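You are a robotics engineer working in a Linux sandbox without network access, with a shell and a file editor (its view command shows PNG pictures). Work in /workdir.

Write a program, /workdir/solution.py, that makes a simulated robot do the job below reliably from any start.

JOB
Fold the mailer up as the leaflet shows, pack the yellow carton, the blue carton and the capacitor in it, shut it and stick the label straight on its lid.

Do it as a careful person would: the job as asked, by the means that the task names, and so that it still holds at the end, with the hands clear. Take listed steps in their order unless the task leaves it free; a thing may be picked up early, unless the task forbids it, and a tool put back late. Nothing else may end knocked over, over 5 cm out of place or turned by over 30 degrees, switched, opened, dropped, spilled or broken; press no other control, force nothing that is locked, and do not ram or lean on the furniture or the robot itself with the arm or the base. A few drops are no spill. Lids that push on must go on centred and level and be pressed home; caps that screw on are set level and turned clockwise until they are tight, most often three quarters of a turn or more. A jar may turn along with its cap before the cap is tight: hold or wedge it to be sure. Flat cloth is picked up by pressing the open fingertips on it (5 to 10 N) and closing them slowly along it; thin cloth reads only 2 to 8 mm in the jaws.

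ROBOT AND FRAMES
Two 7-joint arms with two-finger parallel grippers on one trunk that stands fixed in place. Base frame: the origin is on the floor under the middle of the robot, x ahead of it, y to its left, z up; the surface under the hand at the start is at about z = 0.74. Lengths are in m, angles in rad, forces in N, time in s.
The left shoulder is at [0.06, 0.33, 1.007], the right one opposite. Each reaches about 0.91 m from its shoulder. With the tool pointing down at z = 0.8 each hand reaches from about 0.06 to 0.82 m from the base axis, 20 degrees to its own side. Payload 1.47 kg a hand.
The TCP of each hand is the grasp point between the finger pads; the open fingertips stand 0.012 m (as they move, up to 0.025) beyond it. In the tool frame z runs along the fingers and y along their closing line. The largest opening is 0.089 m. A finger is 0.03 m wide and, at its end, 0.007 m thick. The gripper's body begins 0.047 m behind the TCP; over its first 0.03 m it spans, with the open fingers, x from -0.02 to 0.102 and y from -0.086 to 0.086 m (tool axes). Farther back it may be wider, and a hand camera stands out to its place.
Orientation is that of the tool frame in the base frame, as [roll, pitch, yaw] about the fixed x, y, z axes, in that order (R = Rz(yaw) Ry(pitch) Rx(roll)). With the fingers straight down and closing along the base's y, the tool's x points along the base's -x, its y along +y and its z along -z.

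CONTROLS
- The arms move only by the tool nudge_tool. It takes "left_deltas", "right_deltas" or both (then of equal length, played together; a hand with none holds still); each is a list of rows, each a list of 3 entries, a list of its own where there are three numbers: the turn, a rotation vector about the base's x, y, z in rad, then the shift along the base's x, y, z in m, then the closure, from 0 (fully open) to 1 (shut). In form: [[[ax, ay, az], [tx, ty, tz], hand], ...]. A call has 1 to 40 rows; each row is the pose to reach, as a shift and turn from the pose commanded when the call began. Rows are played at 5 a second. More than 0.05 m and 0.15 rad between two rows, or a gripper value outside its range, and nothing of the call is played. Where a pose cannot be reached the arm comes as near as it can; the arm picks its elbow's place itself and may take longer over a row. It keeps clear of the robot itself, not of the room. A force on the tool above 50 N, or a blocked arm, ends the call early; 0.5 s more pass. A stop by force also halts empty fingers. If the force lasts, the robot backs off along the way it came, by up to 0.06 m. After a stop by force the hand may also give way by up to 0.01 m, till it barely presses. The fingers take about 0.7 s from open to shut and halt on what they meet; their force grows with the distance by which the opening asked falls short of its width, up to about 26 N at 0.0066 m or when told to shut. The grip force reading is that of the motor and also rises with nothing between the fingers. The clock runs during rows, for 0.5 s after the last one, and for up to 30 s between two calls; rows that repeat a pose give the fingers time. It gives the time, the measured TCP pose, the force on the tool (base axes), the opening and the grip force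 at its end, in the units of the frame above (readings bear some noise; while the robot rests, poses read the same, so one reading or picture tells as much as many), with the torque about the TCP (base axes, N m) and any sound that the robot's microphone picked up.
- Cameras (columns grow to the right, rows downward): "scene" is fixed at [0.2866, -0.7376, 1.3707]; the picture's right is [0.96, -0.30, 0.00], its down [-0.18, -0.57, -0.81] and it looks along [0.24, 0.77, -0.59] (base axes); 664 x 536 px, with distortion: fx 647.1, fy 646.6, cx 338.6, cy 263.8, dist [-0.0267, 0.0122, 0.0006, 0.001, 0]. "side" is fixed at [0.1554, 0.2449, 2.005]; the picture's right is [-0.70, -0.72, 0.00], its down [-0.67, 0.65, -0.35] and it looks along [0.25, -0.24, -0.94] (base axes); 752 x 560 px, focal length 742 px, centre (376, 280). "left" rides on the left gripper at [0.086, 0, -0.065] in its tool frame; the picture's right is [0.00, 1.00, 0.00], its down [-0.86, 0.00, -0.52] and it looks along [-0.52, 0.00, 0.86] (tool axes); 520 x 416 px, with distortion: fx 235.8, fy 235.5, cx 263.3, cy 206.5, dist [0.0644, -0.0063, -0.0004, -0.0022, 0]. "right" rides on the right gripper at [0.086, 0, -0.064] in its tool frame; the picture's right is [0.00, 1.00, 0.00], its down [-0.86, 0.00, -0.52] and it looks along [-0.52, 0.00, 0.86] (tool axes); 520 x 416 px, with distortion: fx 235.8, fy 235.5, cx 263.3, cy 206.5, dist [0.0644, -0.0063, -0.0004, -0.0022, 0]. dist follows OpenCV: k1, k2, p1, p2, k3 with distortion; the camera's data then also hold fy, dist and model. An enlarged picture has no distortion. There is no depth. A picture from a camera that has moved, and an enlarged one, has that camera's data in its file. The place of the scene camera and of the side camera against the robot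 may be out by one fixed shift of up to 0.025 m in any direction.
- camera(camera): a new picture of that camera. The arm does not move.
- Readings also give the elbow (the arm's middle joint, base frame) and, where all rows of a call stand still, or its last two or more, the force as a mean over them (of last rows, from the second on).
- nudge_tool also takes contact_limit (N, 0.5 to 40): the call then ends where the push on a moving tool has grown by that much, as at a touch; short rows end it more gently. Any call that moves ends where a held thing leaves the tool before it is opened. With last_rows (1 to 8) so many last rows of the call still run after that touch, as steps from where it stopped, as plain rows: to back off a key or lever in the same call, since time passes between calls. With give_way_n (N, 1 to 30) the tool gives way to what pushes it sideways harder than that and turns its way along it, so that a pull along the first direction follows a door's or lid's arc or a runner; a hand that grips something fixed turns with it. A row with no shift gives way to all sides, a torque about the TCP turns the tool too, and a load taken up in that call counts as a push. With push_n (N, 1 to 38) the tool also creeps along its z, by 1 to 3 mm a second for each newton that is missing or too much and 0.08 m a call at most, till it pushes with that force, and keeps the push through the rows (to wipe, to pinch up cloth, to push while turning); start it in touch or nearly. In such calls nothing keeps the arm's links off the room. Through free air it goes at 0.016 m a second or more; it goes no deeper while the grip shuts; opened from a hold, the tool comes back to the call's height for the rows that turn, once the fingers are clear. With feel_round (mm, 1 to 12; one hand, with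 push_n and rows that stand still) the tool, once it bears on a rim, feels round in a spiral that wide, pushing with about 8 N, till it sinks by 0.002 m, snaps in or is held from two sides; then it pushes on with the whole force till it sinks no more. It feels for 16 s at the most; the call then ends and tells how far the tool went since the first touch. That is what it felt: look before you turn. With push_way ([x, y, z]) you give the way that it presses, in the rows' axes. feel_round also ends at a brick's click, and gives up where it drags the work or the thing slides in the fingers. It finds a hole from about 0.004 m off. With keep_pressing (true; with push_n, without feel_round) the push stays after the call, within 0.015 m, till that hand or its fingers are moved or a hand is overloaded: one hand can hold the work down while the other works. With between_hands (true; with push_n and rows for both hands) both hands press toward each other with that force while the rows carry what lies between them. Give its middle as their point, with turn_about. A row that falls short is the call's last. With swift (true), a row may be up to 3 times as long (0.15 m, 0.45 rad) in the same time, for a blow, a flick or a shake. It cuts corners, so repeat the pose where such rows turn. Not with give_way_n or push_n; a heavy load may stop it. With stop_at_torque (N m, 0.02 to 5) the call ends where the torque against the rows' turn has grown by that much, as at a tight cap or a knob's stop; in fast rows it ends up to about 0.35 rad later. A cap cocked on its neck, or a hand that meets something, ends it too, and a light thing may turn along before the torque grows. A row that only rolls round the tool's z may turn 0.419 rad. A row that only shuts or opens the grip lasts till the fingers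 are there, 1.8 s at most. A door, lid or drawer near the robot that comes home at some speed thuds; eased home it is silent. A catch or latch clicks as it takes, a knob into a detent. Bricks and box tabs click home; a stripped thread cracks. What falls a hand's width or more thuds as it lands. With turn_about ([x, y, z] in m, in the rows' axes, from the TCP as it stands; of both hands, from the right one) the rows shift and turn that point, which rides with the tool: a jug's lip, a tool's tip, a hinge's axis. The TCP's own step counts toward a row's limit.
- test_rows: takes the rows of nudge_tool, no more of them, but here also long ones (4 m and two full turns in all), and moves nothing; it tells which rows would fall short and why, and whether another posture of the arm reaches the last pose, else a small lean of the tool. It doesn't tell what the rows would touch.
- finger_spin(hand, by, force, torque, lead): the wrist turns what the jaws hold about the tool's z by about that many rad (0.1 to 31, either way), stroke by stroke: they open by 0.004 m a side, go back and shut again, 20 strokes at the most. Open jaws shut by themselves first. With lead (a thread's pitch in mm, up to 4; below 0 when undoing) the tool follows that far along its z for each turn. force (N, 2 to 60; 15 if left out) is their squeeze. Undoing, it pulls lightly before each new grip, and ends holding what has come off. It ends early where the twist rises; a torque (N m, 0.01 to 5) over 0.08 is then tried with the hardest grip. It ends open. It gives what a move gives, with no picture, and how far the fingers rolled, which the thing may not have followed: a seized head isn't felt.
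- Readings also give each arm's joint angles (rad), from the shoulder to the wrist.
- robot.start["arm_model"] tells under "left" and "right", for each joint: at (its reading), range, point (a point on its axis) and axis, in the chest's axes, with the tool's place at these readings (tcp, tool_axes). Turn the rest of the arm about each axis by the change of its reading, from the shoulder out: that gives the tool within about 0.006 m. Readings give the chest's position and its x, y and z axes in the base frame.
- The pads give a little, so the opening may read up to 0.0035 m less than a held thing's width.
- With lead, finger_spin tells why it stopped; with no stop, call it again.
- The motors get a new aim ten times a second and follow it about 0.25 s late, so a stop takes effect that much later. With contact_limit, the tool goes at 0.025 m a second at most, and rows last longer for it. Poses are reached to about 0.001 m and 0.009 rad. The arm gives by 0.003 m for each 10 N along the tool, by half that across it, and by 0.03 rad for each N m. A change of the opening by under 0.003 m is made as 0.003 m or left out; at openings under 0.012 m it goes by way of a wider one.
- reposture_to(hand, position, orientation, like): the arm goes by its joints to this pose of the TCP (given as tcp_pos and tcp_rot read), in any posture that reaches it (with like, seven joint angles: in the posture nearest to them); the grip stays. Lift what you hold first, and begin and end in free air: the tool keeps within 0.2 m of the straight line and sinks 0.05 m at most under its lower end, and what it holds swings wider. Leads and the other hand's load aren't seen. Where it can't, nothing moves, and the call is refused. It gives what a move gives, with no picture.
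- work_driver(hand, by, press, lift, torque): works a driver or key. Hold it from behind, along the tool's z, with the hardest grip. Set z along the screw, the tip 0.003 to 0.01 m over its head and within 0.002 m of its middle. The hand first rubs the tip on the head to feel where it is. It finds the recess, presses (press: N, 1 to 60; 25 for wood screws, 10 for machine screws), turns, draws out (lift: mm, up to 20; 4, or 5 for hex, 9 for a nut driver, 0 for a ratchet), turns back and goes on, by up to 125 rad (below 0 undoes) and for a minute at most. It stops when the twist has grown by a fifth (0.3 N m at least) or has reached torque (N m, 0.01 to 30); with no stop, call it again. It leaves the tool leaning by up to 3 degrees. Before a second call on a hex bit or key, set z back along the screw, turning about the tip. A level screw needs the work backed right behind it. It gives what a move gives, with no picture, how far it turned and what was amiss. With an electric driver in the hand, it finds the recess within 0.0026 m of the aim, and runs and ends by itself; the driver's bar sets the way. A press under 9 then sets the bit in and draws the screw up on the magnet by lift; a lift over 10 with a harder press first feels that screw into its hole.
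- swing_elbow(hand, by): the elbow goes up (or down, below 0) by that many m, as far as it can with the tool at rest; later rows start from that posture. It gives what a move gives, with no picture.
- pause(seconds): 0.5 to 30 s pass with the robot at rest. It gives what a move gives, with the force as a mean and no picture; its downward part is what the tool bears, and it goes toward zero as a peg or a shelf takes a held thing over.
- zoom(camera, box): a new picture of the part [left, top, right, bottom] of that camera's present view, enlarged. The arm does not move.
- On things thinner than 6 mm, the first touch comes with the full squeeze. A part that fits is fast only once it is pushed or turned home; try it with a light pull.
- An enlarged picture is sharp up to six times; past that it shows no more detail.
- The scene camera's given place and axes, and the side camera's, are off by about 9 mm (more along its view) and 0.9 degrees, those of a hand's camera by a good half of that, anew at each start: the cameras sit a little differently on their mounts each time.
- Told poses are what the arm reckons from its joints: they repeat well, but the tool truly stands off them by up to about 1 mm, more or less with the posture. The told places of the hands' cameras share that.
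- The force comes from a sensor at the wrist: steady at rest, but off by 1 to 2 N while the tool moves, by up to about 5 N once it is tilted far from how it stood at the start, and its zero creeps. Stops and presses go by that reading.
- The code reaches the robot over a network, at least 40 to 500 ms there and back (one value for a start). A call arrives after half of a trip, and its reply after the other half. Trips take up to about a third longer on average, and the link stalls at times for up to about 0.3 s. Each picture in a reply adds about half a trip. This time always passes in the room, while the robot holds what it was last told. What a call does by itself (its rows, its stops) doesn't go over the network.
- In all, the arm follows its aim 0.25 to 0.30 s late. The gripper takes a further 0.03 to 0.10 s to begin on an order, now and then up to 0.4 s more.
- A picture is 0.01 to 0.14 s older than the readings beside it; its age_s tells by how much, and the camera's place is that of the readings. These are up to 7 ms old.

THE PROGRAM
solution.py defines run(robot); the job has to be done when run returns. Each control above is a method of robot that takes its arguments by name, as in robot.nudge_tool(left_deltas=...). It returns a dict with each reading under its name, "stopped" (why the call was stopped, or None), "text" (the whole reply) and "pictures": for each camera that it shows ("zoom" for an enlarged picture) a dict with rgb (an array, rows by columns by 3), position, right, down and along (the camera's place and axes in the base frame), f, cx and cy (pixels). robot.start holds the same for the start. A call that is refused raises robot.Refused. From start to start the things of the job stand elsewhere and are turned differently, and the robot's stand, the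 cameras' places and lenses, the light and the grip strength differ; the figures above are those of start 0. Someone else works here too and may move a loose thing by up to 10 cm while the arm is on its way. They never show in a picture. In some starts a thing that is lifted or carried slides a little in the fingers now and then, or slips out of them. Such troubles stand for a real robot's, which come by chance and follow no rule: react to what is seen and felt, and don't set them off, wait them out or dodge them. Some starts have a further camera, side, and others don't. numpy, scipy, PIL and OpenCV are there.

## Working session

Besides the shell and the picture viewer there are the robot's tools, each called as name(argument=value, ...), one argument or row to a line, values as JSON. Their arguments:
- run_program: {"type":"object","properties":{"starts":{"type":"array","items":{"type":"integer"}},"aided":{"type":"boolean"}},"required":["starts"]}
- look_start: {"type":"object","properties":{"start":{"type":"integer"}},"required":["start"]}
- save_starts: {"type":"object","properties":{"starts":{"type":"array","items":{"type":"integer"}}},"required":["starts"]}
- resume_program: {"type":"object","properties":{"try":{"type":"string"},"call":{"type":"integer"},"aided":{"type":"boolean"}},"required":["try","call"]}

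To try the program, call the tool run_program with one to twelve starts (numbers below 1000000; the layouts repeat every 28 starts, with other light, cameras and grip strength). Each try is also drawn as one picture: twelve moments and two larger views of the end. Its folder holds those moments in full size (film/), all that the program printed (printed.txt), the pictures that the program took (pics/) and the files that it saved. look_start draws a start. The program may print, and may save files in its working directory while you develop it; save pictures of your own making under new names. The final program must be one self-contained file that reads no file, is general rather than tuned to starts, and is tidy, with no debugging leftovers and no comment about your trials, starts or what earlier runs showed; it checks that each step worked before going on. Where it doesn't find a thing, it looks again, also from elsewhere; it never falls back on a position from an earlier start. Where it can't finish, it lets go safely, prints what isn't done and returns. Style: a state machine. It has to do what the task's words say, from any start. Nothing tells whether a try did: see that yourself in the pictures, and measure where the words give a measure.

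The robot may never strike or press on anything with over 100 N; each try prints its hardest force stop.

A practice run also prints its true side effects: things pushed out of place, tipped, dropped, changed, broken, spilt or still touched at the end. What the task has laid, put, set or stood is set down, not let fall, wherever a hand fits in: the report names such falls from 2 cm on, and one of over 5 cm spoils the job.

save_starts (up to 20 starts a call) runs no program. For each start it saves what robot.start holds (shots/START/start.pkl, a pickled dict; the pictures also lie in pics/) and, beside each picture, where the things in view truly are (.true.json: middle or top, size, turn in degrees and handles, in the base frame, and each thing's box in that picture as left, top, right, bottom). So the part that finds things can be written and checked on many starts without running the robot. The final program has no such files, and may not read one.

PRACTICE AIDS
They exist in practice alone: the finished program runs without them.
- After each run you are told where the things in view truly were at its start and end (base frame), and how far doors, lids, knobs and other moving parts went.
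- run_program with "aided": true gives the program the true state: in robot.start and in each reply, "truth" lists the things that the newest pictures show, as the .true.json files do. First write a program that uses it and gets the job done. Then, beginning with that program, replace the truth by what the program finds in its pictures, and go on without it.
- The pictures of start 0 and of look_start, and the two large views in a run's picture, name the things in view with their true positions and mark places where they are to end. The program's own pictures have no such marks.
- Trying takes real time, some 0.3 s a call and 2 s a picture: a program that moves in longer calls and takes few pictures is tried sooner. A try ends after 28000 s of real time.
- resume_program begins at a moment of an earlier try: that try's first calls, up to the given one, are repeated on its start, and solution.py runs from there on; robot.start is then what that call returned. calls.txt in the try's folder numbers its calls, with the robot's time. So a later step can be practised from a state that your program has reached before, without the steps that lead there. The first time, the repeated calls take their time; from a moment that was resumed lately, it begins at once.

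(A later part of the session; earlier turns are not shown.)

```bash
cd /workdir && cat dev/job.py
```

```text
# ---------------------------------------------------------------- the job
FLOOR = Frame(0, 0, 0)
# Each state: what it achieves, the method that does it, and that method's arguments.
STATES = {
    'survey': ('find the things on the table', 'survey'),
    'align': ('lay the blank out in front of the robot', 'align'),
    'crease': ('raise the front and the back wall off the table', 'start_creases'),
    'back': ('fold the back wall up', 'fold_back'),
    'front': ('fold the front wall up', 'fold_front'),
    'right ears': ('fold the right ears in', 'fold_ears', 'right'),
    'left ears': ('fold the left ears in', 'fold_ears', 'left'),
    'left side': ('roll the left side wall in', 'roll_side', 'left'),
    'right side': ('roll the right side wall in', 'roll_side', 'right'),
    'yellow': ('pack the yellow carton', 'pack', 'yellow carton', -47.5),
    'blue': ('pack the blue carton', 'pack', 'blue carton', 45.0),
    'capacitor': ('pack the capacitor', 'pack', 'capacitor', -2.0),
    'right wing': ('fold the right wing in', 'fold_wing', 'right'),
    'left wing': ('fold the left wing in', 'fold_wing', 'left'),
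    'tuck': ('fold the tuck flap in', 'fold_tuck'),
    'shut': ('shut the lid', 'shut_lid'),
    'label': ('stick the label on the lid', 'stick_label')}
TRIES = 6


class Job:
    def __init__(self, robot):
        self.robot = robot
        self.arms = Arms(robot)
        self.eyes = Eyes(robot, self.arms)
        self.place = Frame(470, 0, -90)
        self.mailer = self.table = self.label = self.hold = None
        self.items, self.working, self.unsure = {}, (), False

    def run(self, state='survey'):
        order, failures = list(STATES), dict.fromkeys(STATES, 0)
        while state:
            try:
                self.enter(state)
                state = dict(zip(order, order[1:])).get(state)
            except (Setback, self.robot.Refused) as trouble:
                print(f'{state}: {trouble}')
                failures[state] += 1
                self.withdraw()
                if failures[state] >= TRIES:
                    print('Not done:', '; '.join(STATES[name][0] for name in order[order.index(state):]))
                    return
                state = getattr(trouble, 'redo', None) or state
        print('The mailer is folded, packed, shut and labelled.')

    def enter(self, state):
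        _, method, *arguments = STATES[state]
        if self.unsure and state != 'survey':
            self.look({name: self.mailer.angles[name] for name in self.working})
        self.working, self.unsure = (), False
        getattr(self, method)(*arguments)

    # ------------------------------------------------------------ getting about
    def resting(self, hand, spin, gap=0.0):
        at = self.place.world((SIDES[hand] * 230, -80, 260))
        return Pose(at, easy_spin(hand, spin, at), gap=gap)

    def travel(self, paths, **options):
        """From free air to the given poses, by way of the resting places, where the wrists roll."""
        self.arms.move({hand: [self.resting(hand, pose.spin, path[0].gap) for pose in (self.arms.aim[hand], path[0])] + path
                        for hand, path in paths.items()}, **options)

    def view_from(self, poses):
        self.travel({hand: [within_reach(hand, pose)] for hand, pose in poses.items()}, leeway=60)

    def rest(self, *hands):
        self.arms.move({hand: self.resting(hand, self.arms.aim[hand].spin) for hand in hands})

    def rise(self, hand):
        pose = self.arms.aim[hand]
        self.arms.move({hand: within_reach(hand, pose.moved(UP * max(TABLE_Z + 240 - pose.at[2], 0)))}, leeway=40)

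    def along(self, u, v, z):
        return self.mailer.frame.axes @ (u, v, z)

    def back_out(self, hand):
        """Let go of whatever is between the fingers, draw them out lengthwise and go up."""
        arms = self.arms
        arms.ease(hand)
        pose = arms.aim[hand]
        if arms.gap(hand) > pose.gap + 1.2:
            pose = pose.but(gap=min(arms.gap(hand) + (10 if arms.gap(hand) > 20 else 30), FULL_GAP))
            arms.move({hand: pose})
        if pose.at[2] < TABLE_Z + 230:
            arms.move({hand: pose.moved(-45 * pose.axes[:, 2])}, leeway=20)
            self.rise(hand)
        self.rest(hand)

    def withdraw(self):
        """Take both hands away from the work after a setback, the holding one last."""
        for hand in sorted(HANDS, key=lambda h: bool(self.hold) and h == self.hold[0]):
            for _ in range(3):
                try:
                    self.back_out(hand)
                    break
                except (Setback, self.robot.Refused):
                    self.arms.resync(hand)
        self.hold, self.unsure = None, True

    # ------------------------------------------------------------ holding the mailer
    def release(self):
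        if self.hold:
            self.back_out(self.hold[0])
            self.hold = None

    def pin(self, hand, pose, force):
        self.travel({hand: [pose.moved(UP * 110), pose.moved(UP * 30), pose.moved(UP * 1.5)]})
        self.arms.bear(hand, force)

    def hold_side_panel(self):
        if self.hold != ('right', 'panel'):
            self.release()
            self.hold = 'right', 'panel'
            self.pin('right', pin_pose(self.mailer, 'right', 165, 0, (15, 0)), 26)

    def hold_front_wall(self, hand, u=45, lean=20):
        if self.hold != (hand, u):
            self.release()
            self.hold = hand, u
            pose = wall_pose(self.mailer, hand, u, lean, 40)
            above = pose.moved(-40 * pose.axes[:, 2])
            self.travel({hand: [above.moved(UP * 90), above, pose]})
            self.arms.move({hand: pose.but(gap=0)})
            check(1.2 < self.arms.gap(hand) < 6, 'the fingers are not on the front wall')
            self.arms.bear(hand, 12)
            self.assume({'front': 87})
            self.look(facing=True)

    # ------------------------------------------------------------ looking
    def station(self, hand, target, distance, facing):
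        s = SIDES[hand]
        tilt, spin = ((s * 8, -20), FACING[hand] - s * 28) if facing else ((s * 38, -12), OUTWARD[hand])
        return self.eyes.aimed(hand, target, self.place.axes[:2, :2] @ tilt, distance, spin + self.place.yaw)

    def look(self, expected=(), slack=4.0, facing=False):
        """Measure the mailer with the free hands' cameras. `expected` guesses at folds that have changed."""
        expected = dict(expected)
        guess = self.mailer.folded(expected)
        hands = [hand for hand in HANDS if not self.hold or hand != self.hold[0]]
        creases = {**dict.fromkeys(guess.springy(), 3.0), **dict.fromkeys(expected, 30.0)}
        for margin in (30 + 2 * slack, 170, 40):
            flat = guess.angles['back'] < 60
            target = guess.frame.world(MIDDLE if flat else (0, 15, 50))
            self.view_from({hand: self.station(hand, target, 400 if flat else 345, facing) for hand in hands})
            views = [self.eyes.shoot(hand, guess.solids(), margin) for hand in hands]
            seen, fit = fit_mailer(views, guess, 35.0 if margin > 100 else slack, creases)
            if margin > 100:
                guess = Mailer(seen.frame, guess.angles)
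            elif fit.support > 0.5:
                self.mailer = seen
                return seen.angles
        raise Setback('the mailer does not look as it should')

    def assume(self, angles):
        self.mailer = self.mailer.folded(angles)

    def overview(self, stations):
        views = []
        for x, y, z, lean in stations:
            self.arms.move({hand: FLOOR.pose((x, -s * y, z), s * 180, (lean, 0)) for hand, s in SIDES.items()})
            views += [self.eyes.shoot(hand) for hand in HANDS]
        return views

    def look_at_label(self):
        for distance in (210, 340, 210):
            at = self.label.frame.origin
            spin = heading('right', at) - 60
            self.view_from({'right': self.eyes.aimed('right', at, (-8, -8), distance, spin, FULL_GAP)})
            views = [self.eyes.shoot('right', self.label.solids(), 0.45 * distance)]
            label, fit = fit_item(views, 'label', find_label(views)[1], 8)
            if fit.support > 0.6:
                moved, self.label = np.linalg.norm(label.frame.origin - at), label
                if distance == 210 and moved < 45:
                    return
        raise Setback('the label is not to be seen on its feeder')

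    def survey(self):
        for hand, s in SIDES.items():
            self.arms.reposture(hand, FLOOR.pose((380, -s * 200, 350), s * 180, gap=FULL_GAP))
        views = []
        for stations in (((340, 200, 350, 6), (560, 200, 330, -10)), ((420, 330, 380, 0), (520, 110, 380, -8))):
            views += self.overview(stations)
            found = [find_blank(views), find_label(views)] + [find_item(views, name, IN_REACH) for name in ITEMS]
            if min(score for score, _ in found) > 0.35:
                break
        else:
            raise Setback('not all the things of the job are to be seen')
        self.mailer, self.label, *items = (thing for _, thing in found)
        self.view_from({hand: self.eyes.aimed(hand, self.mailer.frame.world(MIDDLE), (-12, -36 * s), 440, -90 * s)
                        for hand, s in SIDES.items()})
        views += [self.eyes.shoot(hand, self.mailer.solids(), 50) for hand in HANDS]
        self.mailer, self.eyes.errors, fit = calibrate(views, self.mailer)
        check(fit.support > 0.75, 'the pictures of the blank disagree')
        for view in views:
            view.correct(self.eyes.errors[view.hand])
        self.items = {name: fit_item(views[:-2], name, item, 8)[0] for name, item in zip(ITEMS, items)}
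        self.look_at_label()
        things = [self.mailer, *self.items.values()]
        nearest = min([self.mailer.frame.world(MIDDLE)[0]] + [item.frame.origin[0] for item in self.items.values()])
        clutter = find_clutter(views[:-2], [solid for thing in things for solid in thing.solids()])
        self.table = Table(find_table_edge(views[:-2], nearest - 15), clutter, self.label)
        self.place = self.table.work_place(self.mailer, list(self.items.values()))

    def search(self, name, hand):
        """Look for an item from high up, at first round where it was, then all over the table."""
        at = self.items[name].frame.origin
        for target, radius in ((at, 190), (self.place.world((SIDES[hand] * 220, 100, 0)), 900)):
            views = []
            for tilt, spin in (((-18, 0), -130), ((-5, 22), 90)):
                self.view_from({hand: self.eyes.aimed(hand, target, np.multiply(tilt, (1, -SIDES[hand])), 370, -spin * SIDES[hand])})
                views.append(self.eyes.shoot(hand))
            score, item = find_item(views, name, IN_REACH & (np.linalg.norm(GRID - at[:2], axis=2) < radius))
            if score > 0.35:
                self.items[name] = fit_item(views, name, item, 8)[0]
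                return
        raise Setback(f'the {name} is not to be seen')

    # ------------------------------------------------------------ moving items
    def others(self, name):
        return [item for other, item in self.items.items() if other != name]

    def fetch(self, name, for_packing, shallow=False):
        """Take hold of an item. Gives the hand, and whether the item can go into the mailer like that."""
        raised = [solid[:, :2] for solid in self.mailer.solids() if solid[:, 2].max() > TABLE_Z + 40]
        tall, hand, hover = cells_of(raised, (0, 0, 0)), None, None
        for _ in range(6):
            grasps = {h: self.table.grasp(h, self.items[name], self.others(name), tall, for_packing)
                      for h in ([hand] if hand else HANDS)}
            hand = min(grasps, key=lambda h: grasps[h][0])
            _, pose, packable = grasps[hand]
            if hover and np.linalg.norm(pose.at - hover.at) < 12 and abs(pose.spin - hover.spin) < 15:
                break
            if hover:
                self.rise(hand)
            self.travel({hand: [within_reach(hand, pose.moved(UP * 235)), pose.moved(UP * 80)]}, leeway=25)
            hover = pose
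            item, fit = fit_item([self.eyes.shoot(hand, self.items[name].solids(), 45)], name, self.items[name], 8)
            if fit.support > 0.3:
                self.items[name] = item
            else:
                self.rise(hand)
                self.search(name, hand)
                hover = None
        else:
            raise Setback(f'the {name} is not where it is expected')
        width, pose = pose.gap - 16, pose.moved(UP * 2.5 * shallow)
        self.arms.move({hand: [pose.moved(UP * 45), pose]}, step=18)
        self.arms.move({hand: pose.but(gap=width - 7)})
        check(abs(self.arms.gap(hand) - width + 1) < 4, f'the {name} is not between the fingers')
        return hand, packable

    def put_down(self, name, hand, path):
        """Carry the item along a path that ends where it stands, open the fingers and lift them off."""
        arms, item, start = self.arms, self.items[name], self.arms.aim[hand]
        width, end = arms.gap(hand), path[-1]
        arms.move({hand: path[:-1] + [end.moved(UP * 12)]}, carrying=True, step=24)
        check(abs(arms.gap(hand) - width) < 4, f'the {name} has slipped')
        arms.move({hand: end}, carrying=True, step=6)
        arms.move({hand: end.but(gap=width + 6)})
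        arms.move({hand: arms.aim[hand].moved(UP * 32)}, step=12)
        floor = item.frame.origin[2] + end.at[2] - start.at[2]
        self.items[name] = Item(Frame(*end.at[:2], item.frame.yaw + end.spin - start.spin, round(floor)), item.size)

    def shift(self, name, taken, for_packing=False):
        """Set an item down on a free spot."""
        hand, _ = self.fetch(name, for_packing)
        self.set_aside(name, hand, taken, self.items[name].frame.origin)

    def set_aside(self, name, hand, taken, near):
        pose = self.arms.aim[hand]
        spot = self.table.parking_place(hand, taken, self.others(name), near)
        down = pose.but(at=np.r_[spot[:2], TABLE_Z + pose.at[2] - self.items[name].frame.origin[2] + 0.5])
        self.put_down(name, hand, [pose.moved(UP * 27), down.moved(UP * 27), down])
        self.rise(hand)

    def pack(self, name, goal):
        """Set an item down between the side walls, where the hand fits in, and push it on to its place."""
        self.release()
        hand, packable = self.fetch(name, True, shallow=abs(goal) < 23)
        s, frame, pose = SIDES[hand], self.mailer.frame, self.arms.aim[hand]
        if not packable:
            self.set_aside(name, hand, cells_of([rectangle(360, 260, 0, 30)], frame_values(frame)), frame.world((s * 250, 0, 0)))
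            raise Setback(f'the {name} has to be taken anew')
        lean, height, width = np.linalg.norm(pose.lean), pose.at[2] - TABLE_Z, self.arms.gap(hand)

        def carry(u, v, z, gap=pose.gap):
            return frame.pose((u, v, height + z), FACING[hand], (0, -lean), gap)
< truncated lines 294-311 >
... self.eyes.aimed(hand, frame.world((goal / 2, -10, 10)), self.along(0, -6, 0)[:2], 330,
                                              OUTWARD[hand] + frame.yaw, FULL_GAP)})
        self.items[name], fit = fit_item([self.eyes.shoot(hand, item.solids(), 150)], name, item, 6)
        corners = np.abs(frame.local(self.items[name].solids()[0]))
        check(fit.support > 0.25 and corners[:, 0].max() < 72 and corners[:, 1].max() < 46, f'the {name} does not lie in its place')

    # ------------------------------------------------------------ laying out
    def drag(self, stroke):
        arms = self.arms
        self.travel({hand: [within_reach(hand, path[0].moved(UP * 150)), path[0].moved(UP * 25), path[0].moved(UP * 3)]
                     for hand, path in stroke.items()})
        arms.move({hand: [pose.moved(UP * 3) for pose in path[:1] * 6 + path] for hand, path in stroke.items()},
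                  step=20, dwell=2, push_n=9, push_way=[0, 0, -1])
        arms.move({hand: [path[-1].moved(UP * 14), path[-1].moved(UP * 35)] for hand, path in stroke.items()})
        for hand in HANDS:
            arms.resync(hand)
        arms.move({hand: within_reach(hand, path[-1].moved(UP * 150)) for hand, path in stroke.items()})

    def align(self):
        """Clear the items out of the way and drag the blank, with both hands, to the place of work."""
        for _ in range(14):
            frame = self.mailer.frame
            there = np.linalg.norm(frame.origin - self.place.origin) < 9 and abs(wrap(frame.yaw - self.place.yaw)) < 3.5
            route = self.table.route(frame, frame if there else self.place, list(self.items.values()))
            taken = cells_of(BLANK, route) | cells_of(LOW_WORK, route[-1])
            in_the_way = [name for name, item in self.items.items() if distance_to(taken)[footprint([item])].min() < 12]
            if in_the_way:
                self.shift(in_the_way[0], taken)
                continue
            if there:
                return
            stroke = self.table.stroke(route)
            self.drag(stroke)
            self.mailer = Mailer(Frame(*route[len(stroke['left']) - 1]))
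            self.look(slack=12)
        raise Setback('the blank does not come to the place of work')

    # ------------------------------------------------------------ folding
    def start_creases(self):
        """Lift the front edge by friction while the back wall is pinned, then get under the raised walls."""
        arms, box = self.arms, self.mailer
        self.release()
        self.hold, self.working = ('right', 'back'), ['front', 'back']
        self.pin('right', pin_pose(box, 'right', 30, 85, (20, 0)), 26)
        self.travel({'left': [edge_pose(box, 0, -8, 100), edge_pose(box, 0, -8, 8)]})
        idle, overlap = arms.force('left'), 5.4

        def push():
            return (idle - arms.force('left')) @ box.frame.axes[:, 1]

        arms.move({'left': [edge_pose(box, 0, -6, -0.3), edge_pose(box, 0, overlap, -0.3)]}, step=4, dwell=2)
        if abs(push() - 8) > 1.5:
            overlap += np.clip((8 - push()) / 1.4, -3, 6)
            arms.move({'left': edge_pose(box, 0, overlap, -0.3)}, step=4, dwell=2)
        check(push() > 4.5, 'the finger does not meet the front edge')

        def lifted(angle):
            return edge_pose(box, angle, overlap * (1 - 0.6 * sin(angle) ** 2))

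        arms.move({'left': [edge_pose(box, 0, overlap, z) for z in (1.5, 3, 5, 8, 8)] + [lifted(a) for a in range(10, 46, 5)]}, dwell=2)
        check(push() > 2, 'the front edge has slipped off the finger')
        arms.move({'left': [lifted(37), lifted(29), lifted(22), edge_pose(box, 22, -14),
                            ramp_pose(box, 25, 35), ramp_pose(box, 12, 25), ramp_pose(box, 12)]})
        arms.ease('right')
        pose = pin_pose(box, 'right', 50, -5, (20, -8))
        arms.move({'right': [arms.aim['right'].moved(UP * 35), pose.moved(UP * 40), pose.moved(UP * 1.5)]})
        arms.bear('right', 26)
        arms.move({'left': [ramp_pose(box, a) for a in (20, 30, 40, 50, 60, 70, 55, 40)]
                   + [ramp_pose(box, 40, 30), ramp_pose(box, 40, 30).moved(UP * 80)]})
        angles = self.look({'back': 15, 'front': 32})
        check(angles['back'] > 10 and angles['front'] > 20, 'the walls have not stayed up')
        box = self.mailer
        self.travel({'left': way_behind_lid(box, 'left', max(angles['back'] - 8, 6))})
        arms.move({'left': [lid_pose(box, 'left', a, min(a / 3, 10)) for a in range(15, 96, 10)] + [lid_pose(box, 'left', 85, 8),
                            lid_pose(box, 'left', 70, 4), lid_pose(box, 'left', 55)] + way_behind_lid(box, 'left', 35)[::-1]})
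        self.assume({'back': 42})

    def fold_back(self):
        """Card springs back by nearly half, so each fold is taken far over and held there."""
        arms = self.arms
        self.hold_side_panel()
        start = self.look({'back': self.mailer.angles['back']}, facing=True)['back']
        check(start > 14, 'the back wall lies too low to get under', redo='crease')
        box, top, self.working = self.mailer, 156 + 4 * (start > 60), ['back']
        self.travel({'left': way_behind_lid(box, 'left', max(start - 12, 6))})
        over = [lid_pose(box, 'left', a, np.clip((a - start) / 5, 0, 10)) for a in np.linspace(start - 5, 132, 11)]
        slide = [back_pose(box, 134, height) for height in (150, 125, 100, 75, 48)]
        arms.move({'left': over + slide + [back_pose(box, a, 48) for a in (140, 146, 151, top)]})
        arms.wait(8)
        arms.move({'left': [back_pose(box, 145, 48)] + slide[::-1] + over[-1:]
                   + [lid_pose(box, 'left', a, (a - 90) / 8) for a in range(125, 80, -10)] + way_behind_lid(box, 'left', 72)[::-1]})
        check(77 < self.look({'back': 86})['back'] < 105, 'the back wall does not stand upright')

    def fold_front(self):
        arms = self.arms
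        self.hold_side_panel()
        box, start, self.working = self.mailer, self.mailer.angles['front'], ['front']
        entry = front_pose(box, max(start - 12, 10)).moved(self.along(0, -25, 5))
        self.travel({'left': [entry.moved(UP * 90), entry]})
        arms.move({'left': [front_pose(box, a) for a in np.linspace(start, 146 + 5 * (start > 60), 12)]})
        arms.wait(6)
        arms.move({'left': [front_pose(box, a) for a in range(135, 60, -10)] + [front_pose(box, 65).moved(self.along(0, -10, 100))]})
        self.rest('left')
        self.release()
        check(75 < self.look({'front': 82})['front'] < 105, 'the front wall does not stand upright')

    def swing_flap(self, hand, pose_at, start, top, way_in):
        """Push a flap round from `start` to `top`, hold it there and let it come back."""
        entry = pose_at(start - 27)
        self.travel({hand: [entry.moved(self.along(*shift)) for shift in way_in] + [entry]})
        self.arms.move({hand: [pose_at(a) for a in np.linspace(start, top, 11)]})
        self.arms.wait(5)
        self.arms.move({hand: [pose_at(a) for a in np.linspace(top - 15, 60, 6)]
                        + [pose_at(60).moved(self.along(SIDES[hand] * u, v, z)) for u, v, z in ((40, 0, 15), (60, -25, 100))]})

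    def fold_ears(self, side):
        s = SIDES[side]
        self.hold_front_wall(OTHER[side])
        folded = {f'{side} {end} ear': 85 for end in ('back', 'front')}
        self.working = list(folded)
        for end in ('back', 'front'):
            self.swing_flap(side, lambda a: ear_pose(self.mailer, side, end, a), 0, 148, ((s * 35, 0, 110), (s * 35, 0, 30)))
        angles = self.look(folded)
        check(min(angles[name] for name in folded) > 42, 'an ear has not stayed in')
        self.assume(folded)

    def roll_side(self, side):
        """Tip the mailer to get under the side, fold it up and over, and press the tab into its slot."""
        arms, s, other = self.arms, SIDES[side], OTHER[side]
        locked = {f'{side} outer': 90, f'{side} top': 82, f'{side} inner': 98}
        self.hold_front_wall(other)
        box, self.working, clicks = self.mailer, list(locked), arms.clicks
        way_in = way_behind_lid(box, side, 68)
        self.travel({side: way_in + [lid_pose(box, side, a) for a in (80, 90, 99, 90, 75)] + way_in[:0:-1]})
        arms.ease(other)
        level = arms.aim[other]
        tipped = level.turned(self.along(0, -s * 8, 0), box.frame.world((-s * HALF_U, 0, 0)))
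        beside = box.frame.pose((s * 240, 0, 10), FACING[side], (s * 30, -6))
        arms.move({other: [level, tipped], side: [beside.moved(UP * 100), beside]})
        arms.move({side: beside.moved(self.along(-s * 38, 0, 0))})
        arms.move({other: level}, step=5)
        arms.bear(other, 12)
        arms.move({side: [side_pose(box, side, a, 10, 30, np.interp(a, [35, 65], [52, 44])) for a in range(13, 86, 12)]
                   + [side_pose(box, side, 90, curl, np.interp(curl, [20, 75], [30, 0])) for curl in (20, 35, 50, 65, 75)]})
        arms.move({side: roll_pose(box, side, -15, 102)}, dwell=2)
        arms.move({side: [roll_pose(box, side, *step) for step in ((0, 102), (12, 100), (22, 92), (35, 89), (50, 88.5))]}, step=10)
        arms.move({side: [straddle_pose(box, side, 58, 89, 22), straddle_pose(box, side, 60, 89, 11)]}, step=5)
        arms.move({side: [straddle_pose(box, side, 82.6, 82.6, z) for z in (11, 11, 11, 11, 8)]}, step=3, dwell=2)
        arms.move({side: straddle_pose(box, side, 70, 95, 9)}, dwell=2)
        arms.move({side: straddle_pose(box, side, 70, 95, 76)})
        for force in (14, 26):
            if arms.clicks == clicks:
                arms.move({side: [straddle_pose(box, side, 81, 81, z) for z in (76, 76, 76, 67)]})
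                arms.bear(side, force)
                arms.ease(side)
        arms.move({side: [straddle_pose(box, side, 81, 81, 95), straddle_pose(box, side, 120, 120, 160).moved(self.along(0, -30, 0))]})
        self.rest(side)
        self.release()
        self.assume({'front': 88, 'back': 88, f'{side} front ear': 90, f'{side} back ear': 90})
        angles = self.look(locked)
        check(arms.clicks > clicks and angles[f'{side} outer'] > 80, 'the side wall has not locked')
        self.assume(locked)

    def fold_wing(self, side):
        s = SIDES[side]
        self.hold_front_wall(OTHER[side], 39, 30)
        self.working = [side + ' wing']
        self.swing_flap(side, lambda a: wing_pose(self.mailer, side, a), 0, 157, ((s * 50, 0, 70), (s * 50, 0, 0)))
        check(78 < self.look({side + ' wing': 92})[side + ' wing'] < 115, 'the wing has not stayed in')

    def fold_tuck(self):
        arms = self.arms
        self.hold_front_wall('right', 39, 30)
        box, self.working = self.mailer, ['tuck']
        lid, tuck = box.angles['back'] + box.angles['lid'] - 89, box.angles['tuck']
        pose = tuck_pose(box, lid, tuck, 50)
        self.travel({'left': [pose.moved(UP * 75 + self.along(-140, 0, 0)), pose.moved(-60 * pose.axes[:, 2]), pose]})
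        arms.move({'left': pose.but(gap=0)})
        check(1.2 < arms.gap('left') < 6, 'the fingers are not on the tuck flap')
        arms.move({'left': [tuck_pose(box, -a / 9, a, 0) for a in np.linspace(tuck + 10, 90, 9)]})
        arms.wait(4)
        arms.move({'left': [tuck_pose(box, 0, a, 0) for a in (75, 62, 50)]})
        pose = tuck_pose(box, 0, 50, 40)
        arms.move({'left': pose})
        arms.move({'left': [pose.moved(-50 * pose.axes[:, 2]), pose.moved(-50 * pose.axes[:, 2] + UP * 30)]})
        self.rest('left')
        self.release()
        check(self.look({'tuck': 46})['tuck'] > 28, 'the tuck flap has not stayed bent')

    def shut_lid(self):
        """Pinch the tuck flap toward the lid, so that it passes inside the front wall as the lid comes down."""
        arms = self.arms
        self.release()
        self.hold, self.working = ('right', 'rim'), ['lid', 'tuck']
        self.pin('right', rim_pose(self.mailer, 'right'), 12)
        self.look()
        box = self.mailer
        entry = vee_pose(box, 0, 35, 40, FULL_GAP)
        self.travel({'left': [entry.moved(UP * 55 + self.along(-140, 0, 0)), entry.moved(UP * 55), entry]})
        arms.move({'left': [vee_pose(box, lid, tuck, 40, FULL_GAP) for lid, tuck in ((2, 45), (4, 58), (5, 70), (6, 82), (6, 95), (6, 110))]})
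        arms.move({'left': [vee_pose(box, 8, 120, 38, 70), vee_pose(box, 10, 128, 36)]}, dwell=2)
        arms.move({'left': [vee_pose(box, *step) for step in ((20, 128, 33), (30, 127, 31), (40, 126, 30), (50, 124, 29),
                                                              (58, 120, 28), (65, 116, 27), (70, 112, 25))]})
        arms.move({'left': [shutting_pose(box, 72, 72, 45), shutting_pose(box, 74, 74)]}, step=12, dwell=2)
        arms.ease('right')
        arms.move({'right': arms.aim['right'].moved(self.along(20, -30, 20))})
        self.release()
        arms.move({'left': [shutting_pose(box, lid, 80) for lid in (80, 86, 93, 98)]}, step=12, dwell=4)
        arms.move({'left': arms.aim['left'].moved(UP * 120)})
        self.assume({'back': 90, 'left wing': 92, 'right wing': 92})
        angles = self.look({'lid': 91, 'tuck': 88})
        check(angles['lid'] > 85, 'the lid has not stayed shut')

    # ------------------------------------------------------------ the label
    def stick_label(self):
        arms, pitch = self.arms, 22
        self.look_at_label()
        feeder = self.label.frame

        def take(v, z, gap):
            return label_pose(feeder, pitch, v, z, gap)

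        self.travel({'right': [feeder.pose((0, -60, 150), 0, gap=24), take(-70, 40, 24), take(-50, 6, 24)]})
        arms.move({'right': take(-22, 0, 24)}, step=15)
        arms.move({'right': [take(-22, 1, 12), take(-22, 3, 0)]}, dwell=3)
        arms.move({'right': [take(-21, 10, 0), take(-19, 25, 0), take(-30, 60, 0)]}, carrying=True, step=4)
        goal = Frame(*self.mailer.frame.world((20, 0, 0))[:2], self.mailer.frame.yaw, TABLE_Z + 62)

        def lay(v, z, gap=0):
            return label_pose(goal, pitch, v, z, gap)

        arms.move({'right': lay(-22, 73)}, carrying=True, step=24)
        arms.move({'right': lay(-22, 9)}, carrying=True, step=6)
        press = [goal.pose((0, v, 1), OUTWARD['left']) for v in (20, 0, -25)]
        self.pin('left', press[0], 8)
        arms.move({'right': lay(-22, 13, 10)}, dwell=3)
        arms.move({'right': lay(-50, 14, 10)}, step=3)
        arms.move({'right': [lay(-70, 28, 10), lay(-110, 90, 10)]}, step=15)
        self.rest('right')
        for pose in press[1:]:
            arms.ease('left')
            arms.move({'left': [arms.aim['left'].moved(UP * 15), pose.moved(UP * 15), pose]})
            arms.bear('left', 8)
        self.back_out('left')
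        self.view_from({'left': self.eyes.aimed('left', goal.origin, (0, 0), 230, OUTWARD['left'] + goal.yaw, FULL_GAP)})
        label = Item(goal, self.label.size)
        self.label, fit = fit_item([self.eyes.shoot('left', label.solids(), 110)], 'label', label, 5)
        self.rest('left')


def run(robot):
    Job(robot).run()
```

```bash
cd /workdir && cat dev/motion.py dev/folds.py
```

```text
import re

import cv2
import numpy as np
from scipy.spatial.transform import Rotation

# Lengths are in mm and angles in degrees; metres and radians appear only at the robot's interface.
HANDS = ('left', 'right')
SIDES = {'left': -1, 'right': 1}
OTHER = {'left': 'right', 'right': 'left'}
TABLE_Z = 740.0
FULL_GAP = 89.0
UP = np.array([0.0, 0.0, 1.0])


def sin(a):
    return np.sin(np.radians(a))


def cos(a):
    return np.cos(np.radians(a))


def wrap(a):
    return (a + 180.0) % 360.0 - 180.0


def unit(v):
    v = np.asarray(v, float)
    return v / np.linalg.norm(v)


def turn(vector):
    """Rotation matrix of a rotation vector in degrees."""
    return cv2.Rodrigues(np.radians(np.asarray(vector, float)))[0]


def yaw_matrix(a):
    return np.array([[cos(a), -sin(a), 0.0], [sin(a), cos(a), 0.0], [0.0, 0.0, 1.0]])


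def tip_reach(gap):
    """How far the fingertips stand beyond the TCP at this opening."""
    return np.sqrt(55.0 ** 2 - (gap / 2 - 9.0) ** 2) - 29.9


def spin_and_lean(axes, near):
    """Splits a hand's orientation into its lean and the spin that lies closest to `near`."""
    back = -axes[:, 2]
    lean = back[:2] / max(np.hypot(*back[:2]), 1e-9) * np.degrees(np.arccos(np.clip(back[2], -1, 1)))
    level = turn([lean[1], -lean[0], 0]) @ axes
    return near + wrap(np.degrees(np.arctan2(level[1, 0], level[0, 0])) - near), lean


class Pose:
    """A hand's pose: where its working point is, how it is turned and how far it is open.

    spin is the bearing of the hand's camera and is not wrapped, so that it also tells which way
    round the wrist has to roll. lean is the tilt of the hand's body, as a horizontal vector.
    point is the working point in tool axes, from the middle between the fingertips.
    """

    def __init__(self, at, spin, lean=(0, 0), gap=0.0, point=(0, 0, 0)):
        self.at = np.array(at, float)
        self.spin = float(spin)
        self.lean = np.array(lean, float)
        self.gap = float(gap)
        self.point = np.array(point, float)

    @property
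    def axes(self):
        return turn([-self.lean[1], self.lean[0], 0]) @ yaw_matrix(self.spin) @ np.diag([1.0, -1.0, -1.0])

    @property
    def tcp(self):
        return self.at - self.axes @ (self.point + UP * tip_reach(self.gap))

    def but(self, **changes):
        return Pose(**{**vars(self), **changes})

    def moved(self, shift):
        return self.but(at=self.at + shift)

    def about(self, point):
        """The same pose, described by another working point."""
        return self.but(at=self.at + self.axes @ (np.asarray(point) - self.point), point=point)

    def turned(self, vector, centre):
        """The pose swung by a rotation vector round a point."""
        spin, lean = spin_and_lean(turn(vector) @ self.axes, self.spin)
        return self.but(at=centre + turn(vector) @ (self.at - centre), spin=spin, lean=lean)

    def toward(self, other, share):
        return Pose(**{k: v + (getattr(other, k) - v) * share for k, v in vars(self).items()})


class Frame:
    """A frame that lies on the table."""

    def __init__(self, x, y, yaw, z=TABLE_Z):
        self.origin = np.array([x, y, z], float)
        self.yaw = float(yaw)
        self.axes = yaw_matrix(yaw)

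    def world(self, p):
        return self.origin + np.asarray(p, float) @ self.axes.T

    def local(self, p):
        return (np.asarray(p, float) - self.origin) @ self.axes

    def pose(self, at, spin, lean=(0, 0), gap=0.0, point=(0, 0, 0)):
        return Pose(self.world(at), spin + self.yaw, self.axes[:2, :2] @ lean, gap, point)


class Setback(Exception):
    """A step has not gone as it should. `redo` names an earlier state to go back to."""

    def __init__(self, reason, redo=None):
        super().__init__(reason)
        self.redo = redo


def check(condition, complaint, redo=None):
    if not condition:
        raise Setback(complaint, redo)


def shoulder(hand):
    return np.array([60.0, -330.0 * SIDES[hand], 1007.0])


def heading(hand, point):
    way = point - shoulder(hand)
    return np.degrees(np.arctan2(way[..., 1], way[..., 0]))


def overreach(hand, tip, pointing):
    """By how much a fingertip's place and direction lie beyond what the arm reaches with ease."""
    wrist = tip - 271 * pointing - shoulder(hand)
    along = (wrist * pointing).sum(-1)
    across = np.sqrt(np.maximum((wrist ** 2).sum(-1) - along ** 2, 0))
    return np.maximum(np.hypot(along, across - 76) - 622, 0)


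def within_reach(hand, pose):
    """The pose, drawn toward the shoulder if the arm would be stretched there."""
    tip = pose.about((0, 0, 0)).at
    inward = unit((shoulder(hand) - tip) * [1, 1, 0])
    return pose.moved(inward * 1.3 * overreach(hand, tip - 15 * inward, pose.axes[:, 2]))


def easy_spin(hand, spin, at, limit=150.0):
    """The spin nearest to this one that keeps the wrist's roll away from its stops."""
    middle = heading(hand, at)
    return float(np.clip(spin, middle - limit, middle + limit))


class Arms:
    """Moves the two hands through lists of poses and keeps the latest readings."""

    def __init__(self, robot):
        self.robot = robot
        self.reply = robot.start
        self.aim, self.bearing, self.clicks = {}, {}, 0
        for hand in HANDS:
            self.aim[hand] = self.measured(hand)

    def gap(self, hand):
        return 1000 * self.reply[hand + '_finger_gap']

    def force(self, hand):
        return np.array(self.reply.get(hand + '_mean force', self.reply[hand + '_force']))

    def measured(self, hand):
        axes = Rotation.from_euler('xyz', self.reply[hand + '_tcp_rot']).as_matrix()
        tcp = 1000 * np.array(self.reply[hand + '_tcp_pos'])
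        near = heading(hand, tcp) - SIDES[hand] * np.degrees(self.reply[hand + '_joint angles'][6])
        gap = np.clip(self.gap(hand), 0, FULL_GAP)
        return Pose(tcp + axes[:, 2] * tip_reach(gap), *spin_and_lean(axes, near), gap)

    def resync(self, hand):
        """Take the measured pose as the commanded one, keeping the opening that was asked for."""
        old, now = self.aim[hand], self.measured(hand)
        tip = now.tcp + now.axes[:, 2] * tip_reach(old.gap)
        self.aim[hand] = now.but(at=tip, gap=old.gap).about(old.point)

    def reposture(self, hand, pose):
        """Go to a pose in the arm's usual posture, elbow up."""
        try:
            self.reply = self.robot.reposture_to(
                hand=hand, position=(pose.tcp / 1000).tolist(), like=[0.8, -0.45, -0.3, 2.05, -0.15, 1.5, -2.6],
                orientation=Rotation.from_matrix(pose.axes).as_euler('xyz').tolist())
        except self.robot.Refused:
            return
        self.resync(hand)

    def rows(self, paths, step, swing):
        here = {hand: self.aim[hand] for hand in paths}
        rows = {hand: [] for hand in paths}
        for k in range(max(map(len, paths.values()))):
            goal = {hand: path[min(k, len(path) - 1)] for hand, path in paths.items()}
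            count = 1
            for hand, b in goal.items():
                a = here[hand] = here[hand].about(b.point)
                angle = abs(b.spin - a.spin) + np.linalg.norm(b.lean - a.lean)
                way = np.linalg.norm(b.at - a.at) + np.radians(angle) * np.linalg.norm(b.tcp - b.at)
                only_rolls = np.linalg.norm(b.tcp - a.tcp) + np.linalg.norm(b.lean - a.lean) < 1e-3
                count = max(count, abs(b.spin - a.spin) / 23 if only_rolls else max(way / step, angle / swing))
            count = int(np.ceil(count - 1e-6))
            for hand, b in goal.items():
                rows[hand] += [here[hand].toward(b, (i + 1) / count) for i in range(count)]
            here = goal
        return rows

    def deltas(self, hand, poses):
        start = self.aim[hand]
        return [[Rotation.from_matrix(p.axes @ start.axes.T).as_rotvec().tolist(),
                 ((p.tcp - start.tcp) / 1000).tolist(), float(np.clip(1 - p.gap / FULL_GAP, 0, 1))] for p in poses]

    def attempt(self, paths, step=36.0, swing=8.0, dwell=1, **options):
        """Play a pose or a list of poses for each hand named. Gives the reason of a stop and the rows left."""
        paths = {hand: path if isinstance(path, list) else [path] for hand, path in paths.items()}
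        rows = {hand: r + r[-1:] * dwell for hand, r in self.rows(paths, step, swing).items()}
        for k in range(0, max(map(len, rows.values())), 40):
            part = {hand: r[k:k + 40] for hand, r in rows.items()}
            self.reply = self.robot.nudge_tool(**{h + '_deltas': self.deltas(h, r) for h, r in part.items()}, **options)
            self.aim.update({hand: r[-1] for hand, r in part.items()})
            self.clicks += self.reply['text'].count('click')
            stop = self.reply['stopped'] or ' '.join(re.findall(r'.*short by.*', self.reply['text']))
            if stop:
                row = re.search(r'row (\d+)', stop)
                done = k + (int(row.group(1)) - 1 if row else 0)
                self.aim.update({hand: r[done] for hand, r in rows.items()})
                for hand in HANDS:
                    if self.reply['stopped'] or hand + ' hand' in stop:
                        self.resync(hand)
                return stop, {hand: r[done + (not self.reply['stopped']):len(r) - dwell] for hand, r in rows.items()}
        return None, {}

    def move(self, paths, carrying=False, leeway=6.0, **options):
        """Like attempt, but a stop is a setback.

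        Card that merely slips off an empty hand is none, nor is a row that falls short by less than `leeway`.
        """
        for _ in range(16):
            stop, paths = self.attempt(paths, **options)
            if not stop:
                return
            if self.reply['stopped']:
                if carrying or 'left the tool' not in stop:
                    break
                for hand, (_, force) in list(self.bearing.items()):
                    if hand not in paths:
                        self.bear(hand, force)
            elif any(max(1000 * float(way), 60 * float(angle)) > leeway
                     for way, angle in re.findall(r'short by ([\d.]+) m and ([\d.]+) rad', stop)):
                break
            if not all(paths.values()):
                return
        if self.reply['stopped']:
            self.bearing.clear()
        raise Setback(stop)

    def can_reach(self, hand, poses):
        return 'short' not in self.robot.test_rows(**{hand + '_deltas': self.deltas(hand, poses)})['text']

    def bear(self, hand, force):
        """Press straight down and keep pressing. The shift makes up for the arm's sideways give."""
        shift = unit((shoulder(hand) - self.aim[hand].at) * [1, 1, 0]) * 0.3 * force
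        self.move({hand: self.aim[hand].moved(shift)}, step=1.2, dwell=6,
                  push_n=force, push_way=[0, 0, -1], keep_pressing=True)
        self.bearing[hand] = shift, force

    def ease(self, hand):
        """Take the pressure off without dragging what lies under the hand."""
        if hand in self.bearing:
            shift, force = self.bearing.pop(hand)
            self.move({hand: self.aim[hand].moved(UP * 0.65 * force - shift)}, step=6)
            self.resync(hand)

    def wait(self, seconds):
        self.reply = self.robot.pause(seconds=seconds)


# ---------------------------------------------------------------- hand poses for folding
# Spins in the mailer's frame: the hand's camera toward the robot, or on the hand's own side.
FACING = {'left': -90.0, 'right': 270.0}
OUTWARD = {'left': 180.0, 'right': 0.0}
FINGERTIP = [(x, y, 0) for x in (-15, 15) for y in (-6.5, 6.5)]


def touching(box, panel, flat, spin, lean, points=FINGERTIP, centre=(0, 0, 0)):
    """The pose with the foremost of these points of the shut fingers on a panel's outer face."""
    inward = box.frame.axes @ box.inward(panel)
    pose = box.frame.pose(box.place(panel, [*flat, 0.0]), spin, lean, 0, centre)
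    return pose.moved(-inward * ((np.array(points) - centre) @ pose.axes.T @ inward).max())


def pin_pose(box, hand, u, v, lean):
    return box.frame.pose((u, v, CARD), FACING[hand], lean, 0, (0, -6.5 * SIDES[hand], 0))


def rim_pose(box, hand):
    s = SIDES[hand]
    return box.frame.pose((s * 62, -53.5, 61), FACING[hand], (s * 10, -18), 0, (-8, -s * 6.5, 0))


def edge_pose(box, angle, overlap, lift=0.0):
    """The left hand's near pad against the front edge, which it raises round the back crease."""
    reach = 2 * HALF_V + WALL - overlap
    return box.frame.pose((-40, HALF_V - reach * cos(angle), reach * sin(angle) + lift),
                          OUTWARD['left'], (0, -4), FULL_GAP, (0, -FULL_GAP / 2, 0))


def ramp_pose(box, angle, back_off=0.0):
    """The same pad, leaning, as a ramp under the front wall."""
    return box.frame.pose((-40, -HALF_V - 42 * cos(angle) - back_off, 42 * sin(angle)),
                          OUTWARD['left'], (0, -45), FULL_GAP, (0, -FULL_GAP / 2, 0))


def lid_pose(box, hand, back, lid=0.0, u=70.0):
    """A finger that reaches in from the side behind the tuck flap, and so turns the back wall."""
    s = SIDES[hand]
    return touching(box.folded({'back': back, 'lid': lid, 'tuck': 2}), 'tuck', (s * u, HALF_V + 175), FACING[hand],
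                    (s * 45, -5), [(15, 6.5, 0), (15, -6.5, 0), (15, s * 9, -22)], (15, s * 9, -22))


def way_behind_lid(box, hand, back):
    beside = lid_pose(box, hand, back, u=115)
    return [beside.moved(box.frame.axes @ (SIDES[hand] * 45, 0, 85)), beside, lid_pose(box, hand, back)]


def back_pose(box, back, height):
    """The left hand on the outside of the back wall or the lid, at this distance from the back crease."""
    w = np.clip((height - 50) / 125, 0, 1)
    panel = 'back' if height < WALL else 'lid' if height < WALL + LID else 'tuck'
    return touching(box.folded({'back': back, 'lid': 10 * w, 'tuck': 2 * w}), panel, (-55 - 15 * w, HALF_V + height),
                    FACING['left'], (-15 - 30 * w, 10 - 15 * w), [(15, 6.5, 0), (15, -6.5, 0), (15, -9, -22)],
                    (15, -9 * w, -22 * w))


def front_pose(box, angle):
    return touching(box.folded({'front': angle}), 'front', (30, -HALF_V - 44), FACING['left'], (-10, -15), centre=(-15, 0, 0))


def wall_pose(box, hand, u, lean, gap):
    """Fingers on both sides of the front wall."""
    s = SIDES[hand]
    at = box.folded({'front': 88}).place('front', (s * u, -HALF_V - 34, CARD / 2))
    return box.frame.pose(at, OUTWARD[hand], (s * lean, -2), gap)


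def ear_pose(box, side, end, angle):
    s, name = SIDES[side], f'{side} {end} ear'
    if end == 'back':
        lean = s * np.interp(angle, [45, 100, 150], [35, 25, 15]), np.interp(angle, [20, 100, 150], [0, -12, -15])
        flat = s * (EAR_U + np.interp(angle, [45, 90], [40, 34])), HALF_V + 11
    else:
        lean = s * np.interp(angle, [0, 100, 150], [20, 22, 15]), 0
        flat = s * (EAR_U + 34), -HALF_V - 11
    return touching(box.folded({name: angle}), name, flat, FACING[side], lean)


def side_pose(box, side, outer, curl, lean, reach=44.0):
    """Shut fingers on the inner wall's back, with the side raised by `outer` and curled over by `curl`."""
    s = SIDES[side]
    box = box.folded({side + ' outer': outer, side + ' top': curl / 2, side + ' inner': curl / 2})
    return touching(box, side + ' inner', (s * (151.4 + reach), 0), FACING[side], (s * lean, -6))


def straddle_pose(box, side, inside, outside, z):
    """Fingers astride a side wall, their pads at these distances from the mailer's middle."""
    return box.frame.pose((SIDES[side] * (inside + outside) / 2, 0, z), FACING[side], (0, -6), outside - inside)


def roll_pose(box, side, dip, outside):
    """Astride the side wall, the inner finger on the inner wall, which hangs by `dip` below the level."""
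    return straddle_pose(box, side, 79.3 - 44 * cos(dip) - 1.5 * sin(dip), outside, 62.1 - 44 * sin(dip) + 1.5 * cos(dip))


def wing_pose(box, side, angle):
    s, name = SIDES[side], side + ' wing'
    lean = s * np.interp(angle, [45, 100, 160], [35, 28, 20]), np.interp(angle, [20, 100, 160], [0, -15, -28])
    box = box.folded({name: angle, 'back': 89, 'lid': np.interp(angle, [0, 90, 160], [6, 0, -8])})
    return touching(box, name, (s * (WING_U + 33), 145.4), FACING[side], lean)


def tuck_pose(box, lid, tuck, gap):
    """The left hand's fingers on both sides of the tuck flap."""
    at = box.folded({'back': 89, 'lid': lid, 'tuck': tuck}).place('tuck', (-30, 235.2, CARD / 2))
    return box.frame.pose(at, OUTWARD['left'], (0, 1 - lid - tuck), gap)


def vee_pose(box, lid, tuck, reach, gap=None):
    """The left hand's near fingertip on the tuck flap, `reach` from its crease, and the far one on the lid."""
    box = box.folded({'back': 89, 'lid': lid, 'tuck': tuck})
    near = box.place('tuck', (-38, 210.2 + reach, 0)) + [0, 7 * (lid + tuck < 91), 0]
    lean = max(0.0, lid + tuck / 2 - 90)
    across, normal = np.array([0, cos(lean), sin(lean)]), box.inward('lid')
    if gap is None:
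        gap = min(FULL_GAP, (box.place('lid', (-38, 110.4, 0)) - near) @ normal / (across @ normal))
    return box.frame.pose(near + across * gap / 2 - 2 * UP, OUTWARD['left'], (0, -lean), gap)


def shutting_pose(box, lid, reach, gap=FULL_GAP):
    """The left hand's far fingertip on the lid, `reach` from its crease."""
    at = box.folded({'back': 89, 'lid': lid}).place('lid', (-38, 110.4 + reach, 0))
    return box.frame.pose(at - [0, gap / 2, 2], OUTWARD['left'], (0, 0), gap)


def label_pose(frame, pitch, v, z, gap):
    """The right hand's fingers above and below the near end of a label that lies at this frame."""
    return frame.pose((0, v, z), OUTWARD['right'], (0, pitch - 90), gap)
```

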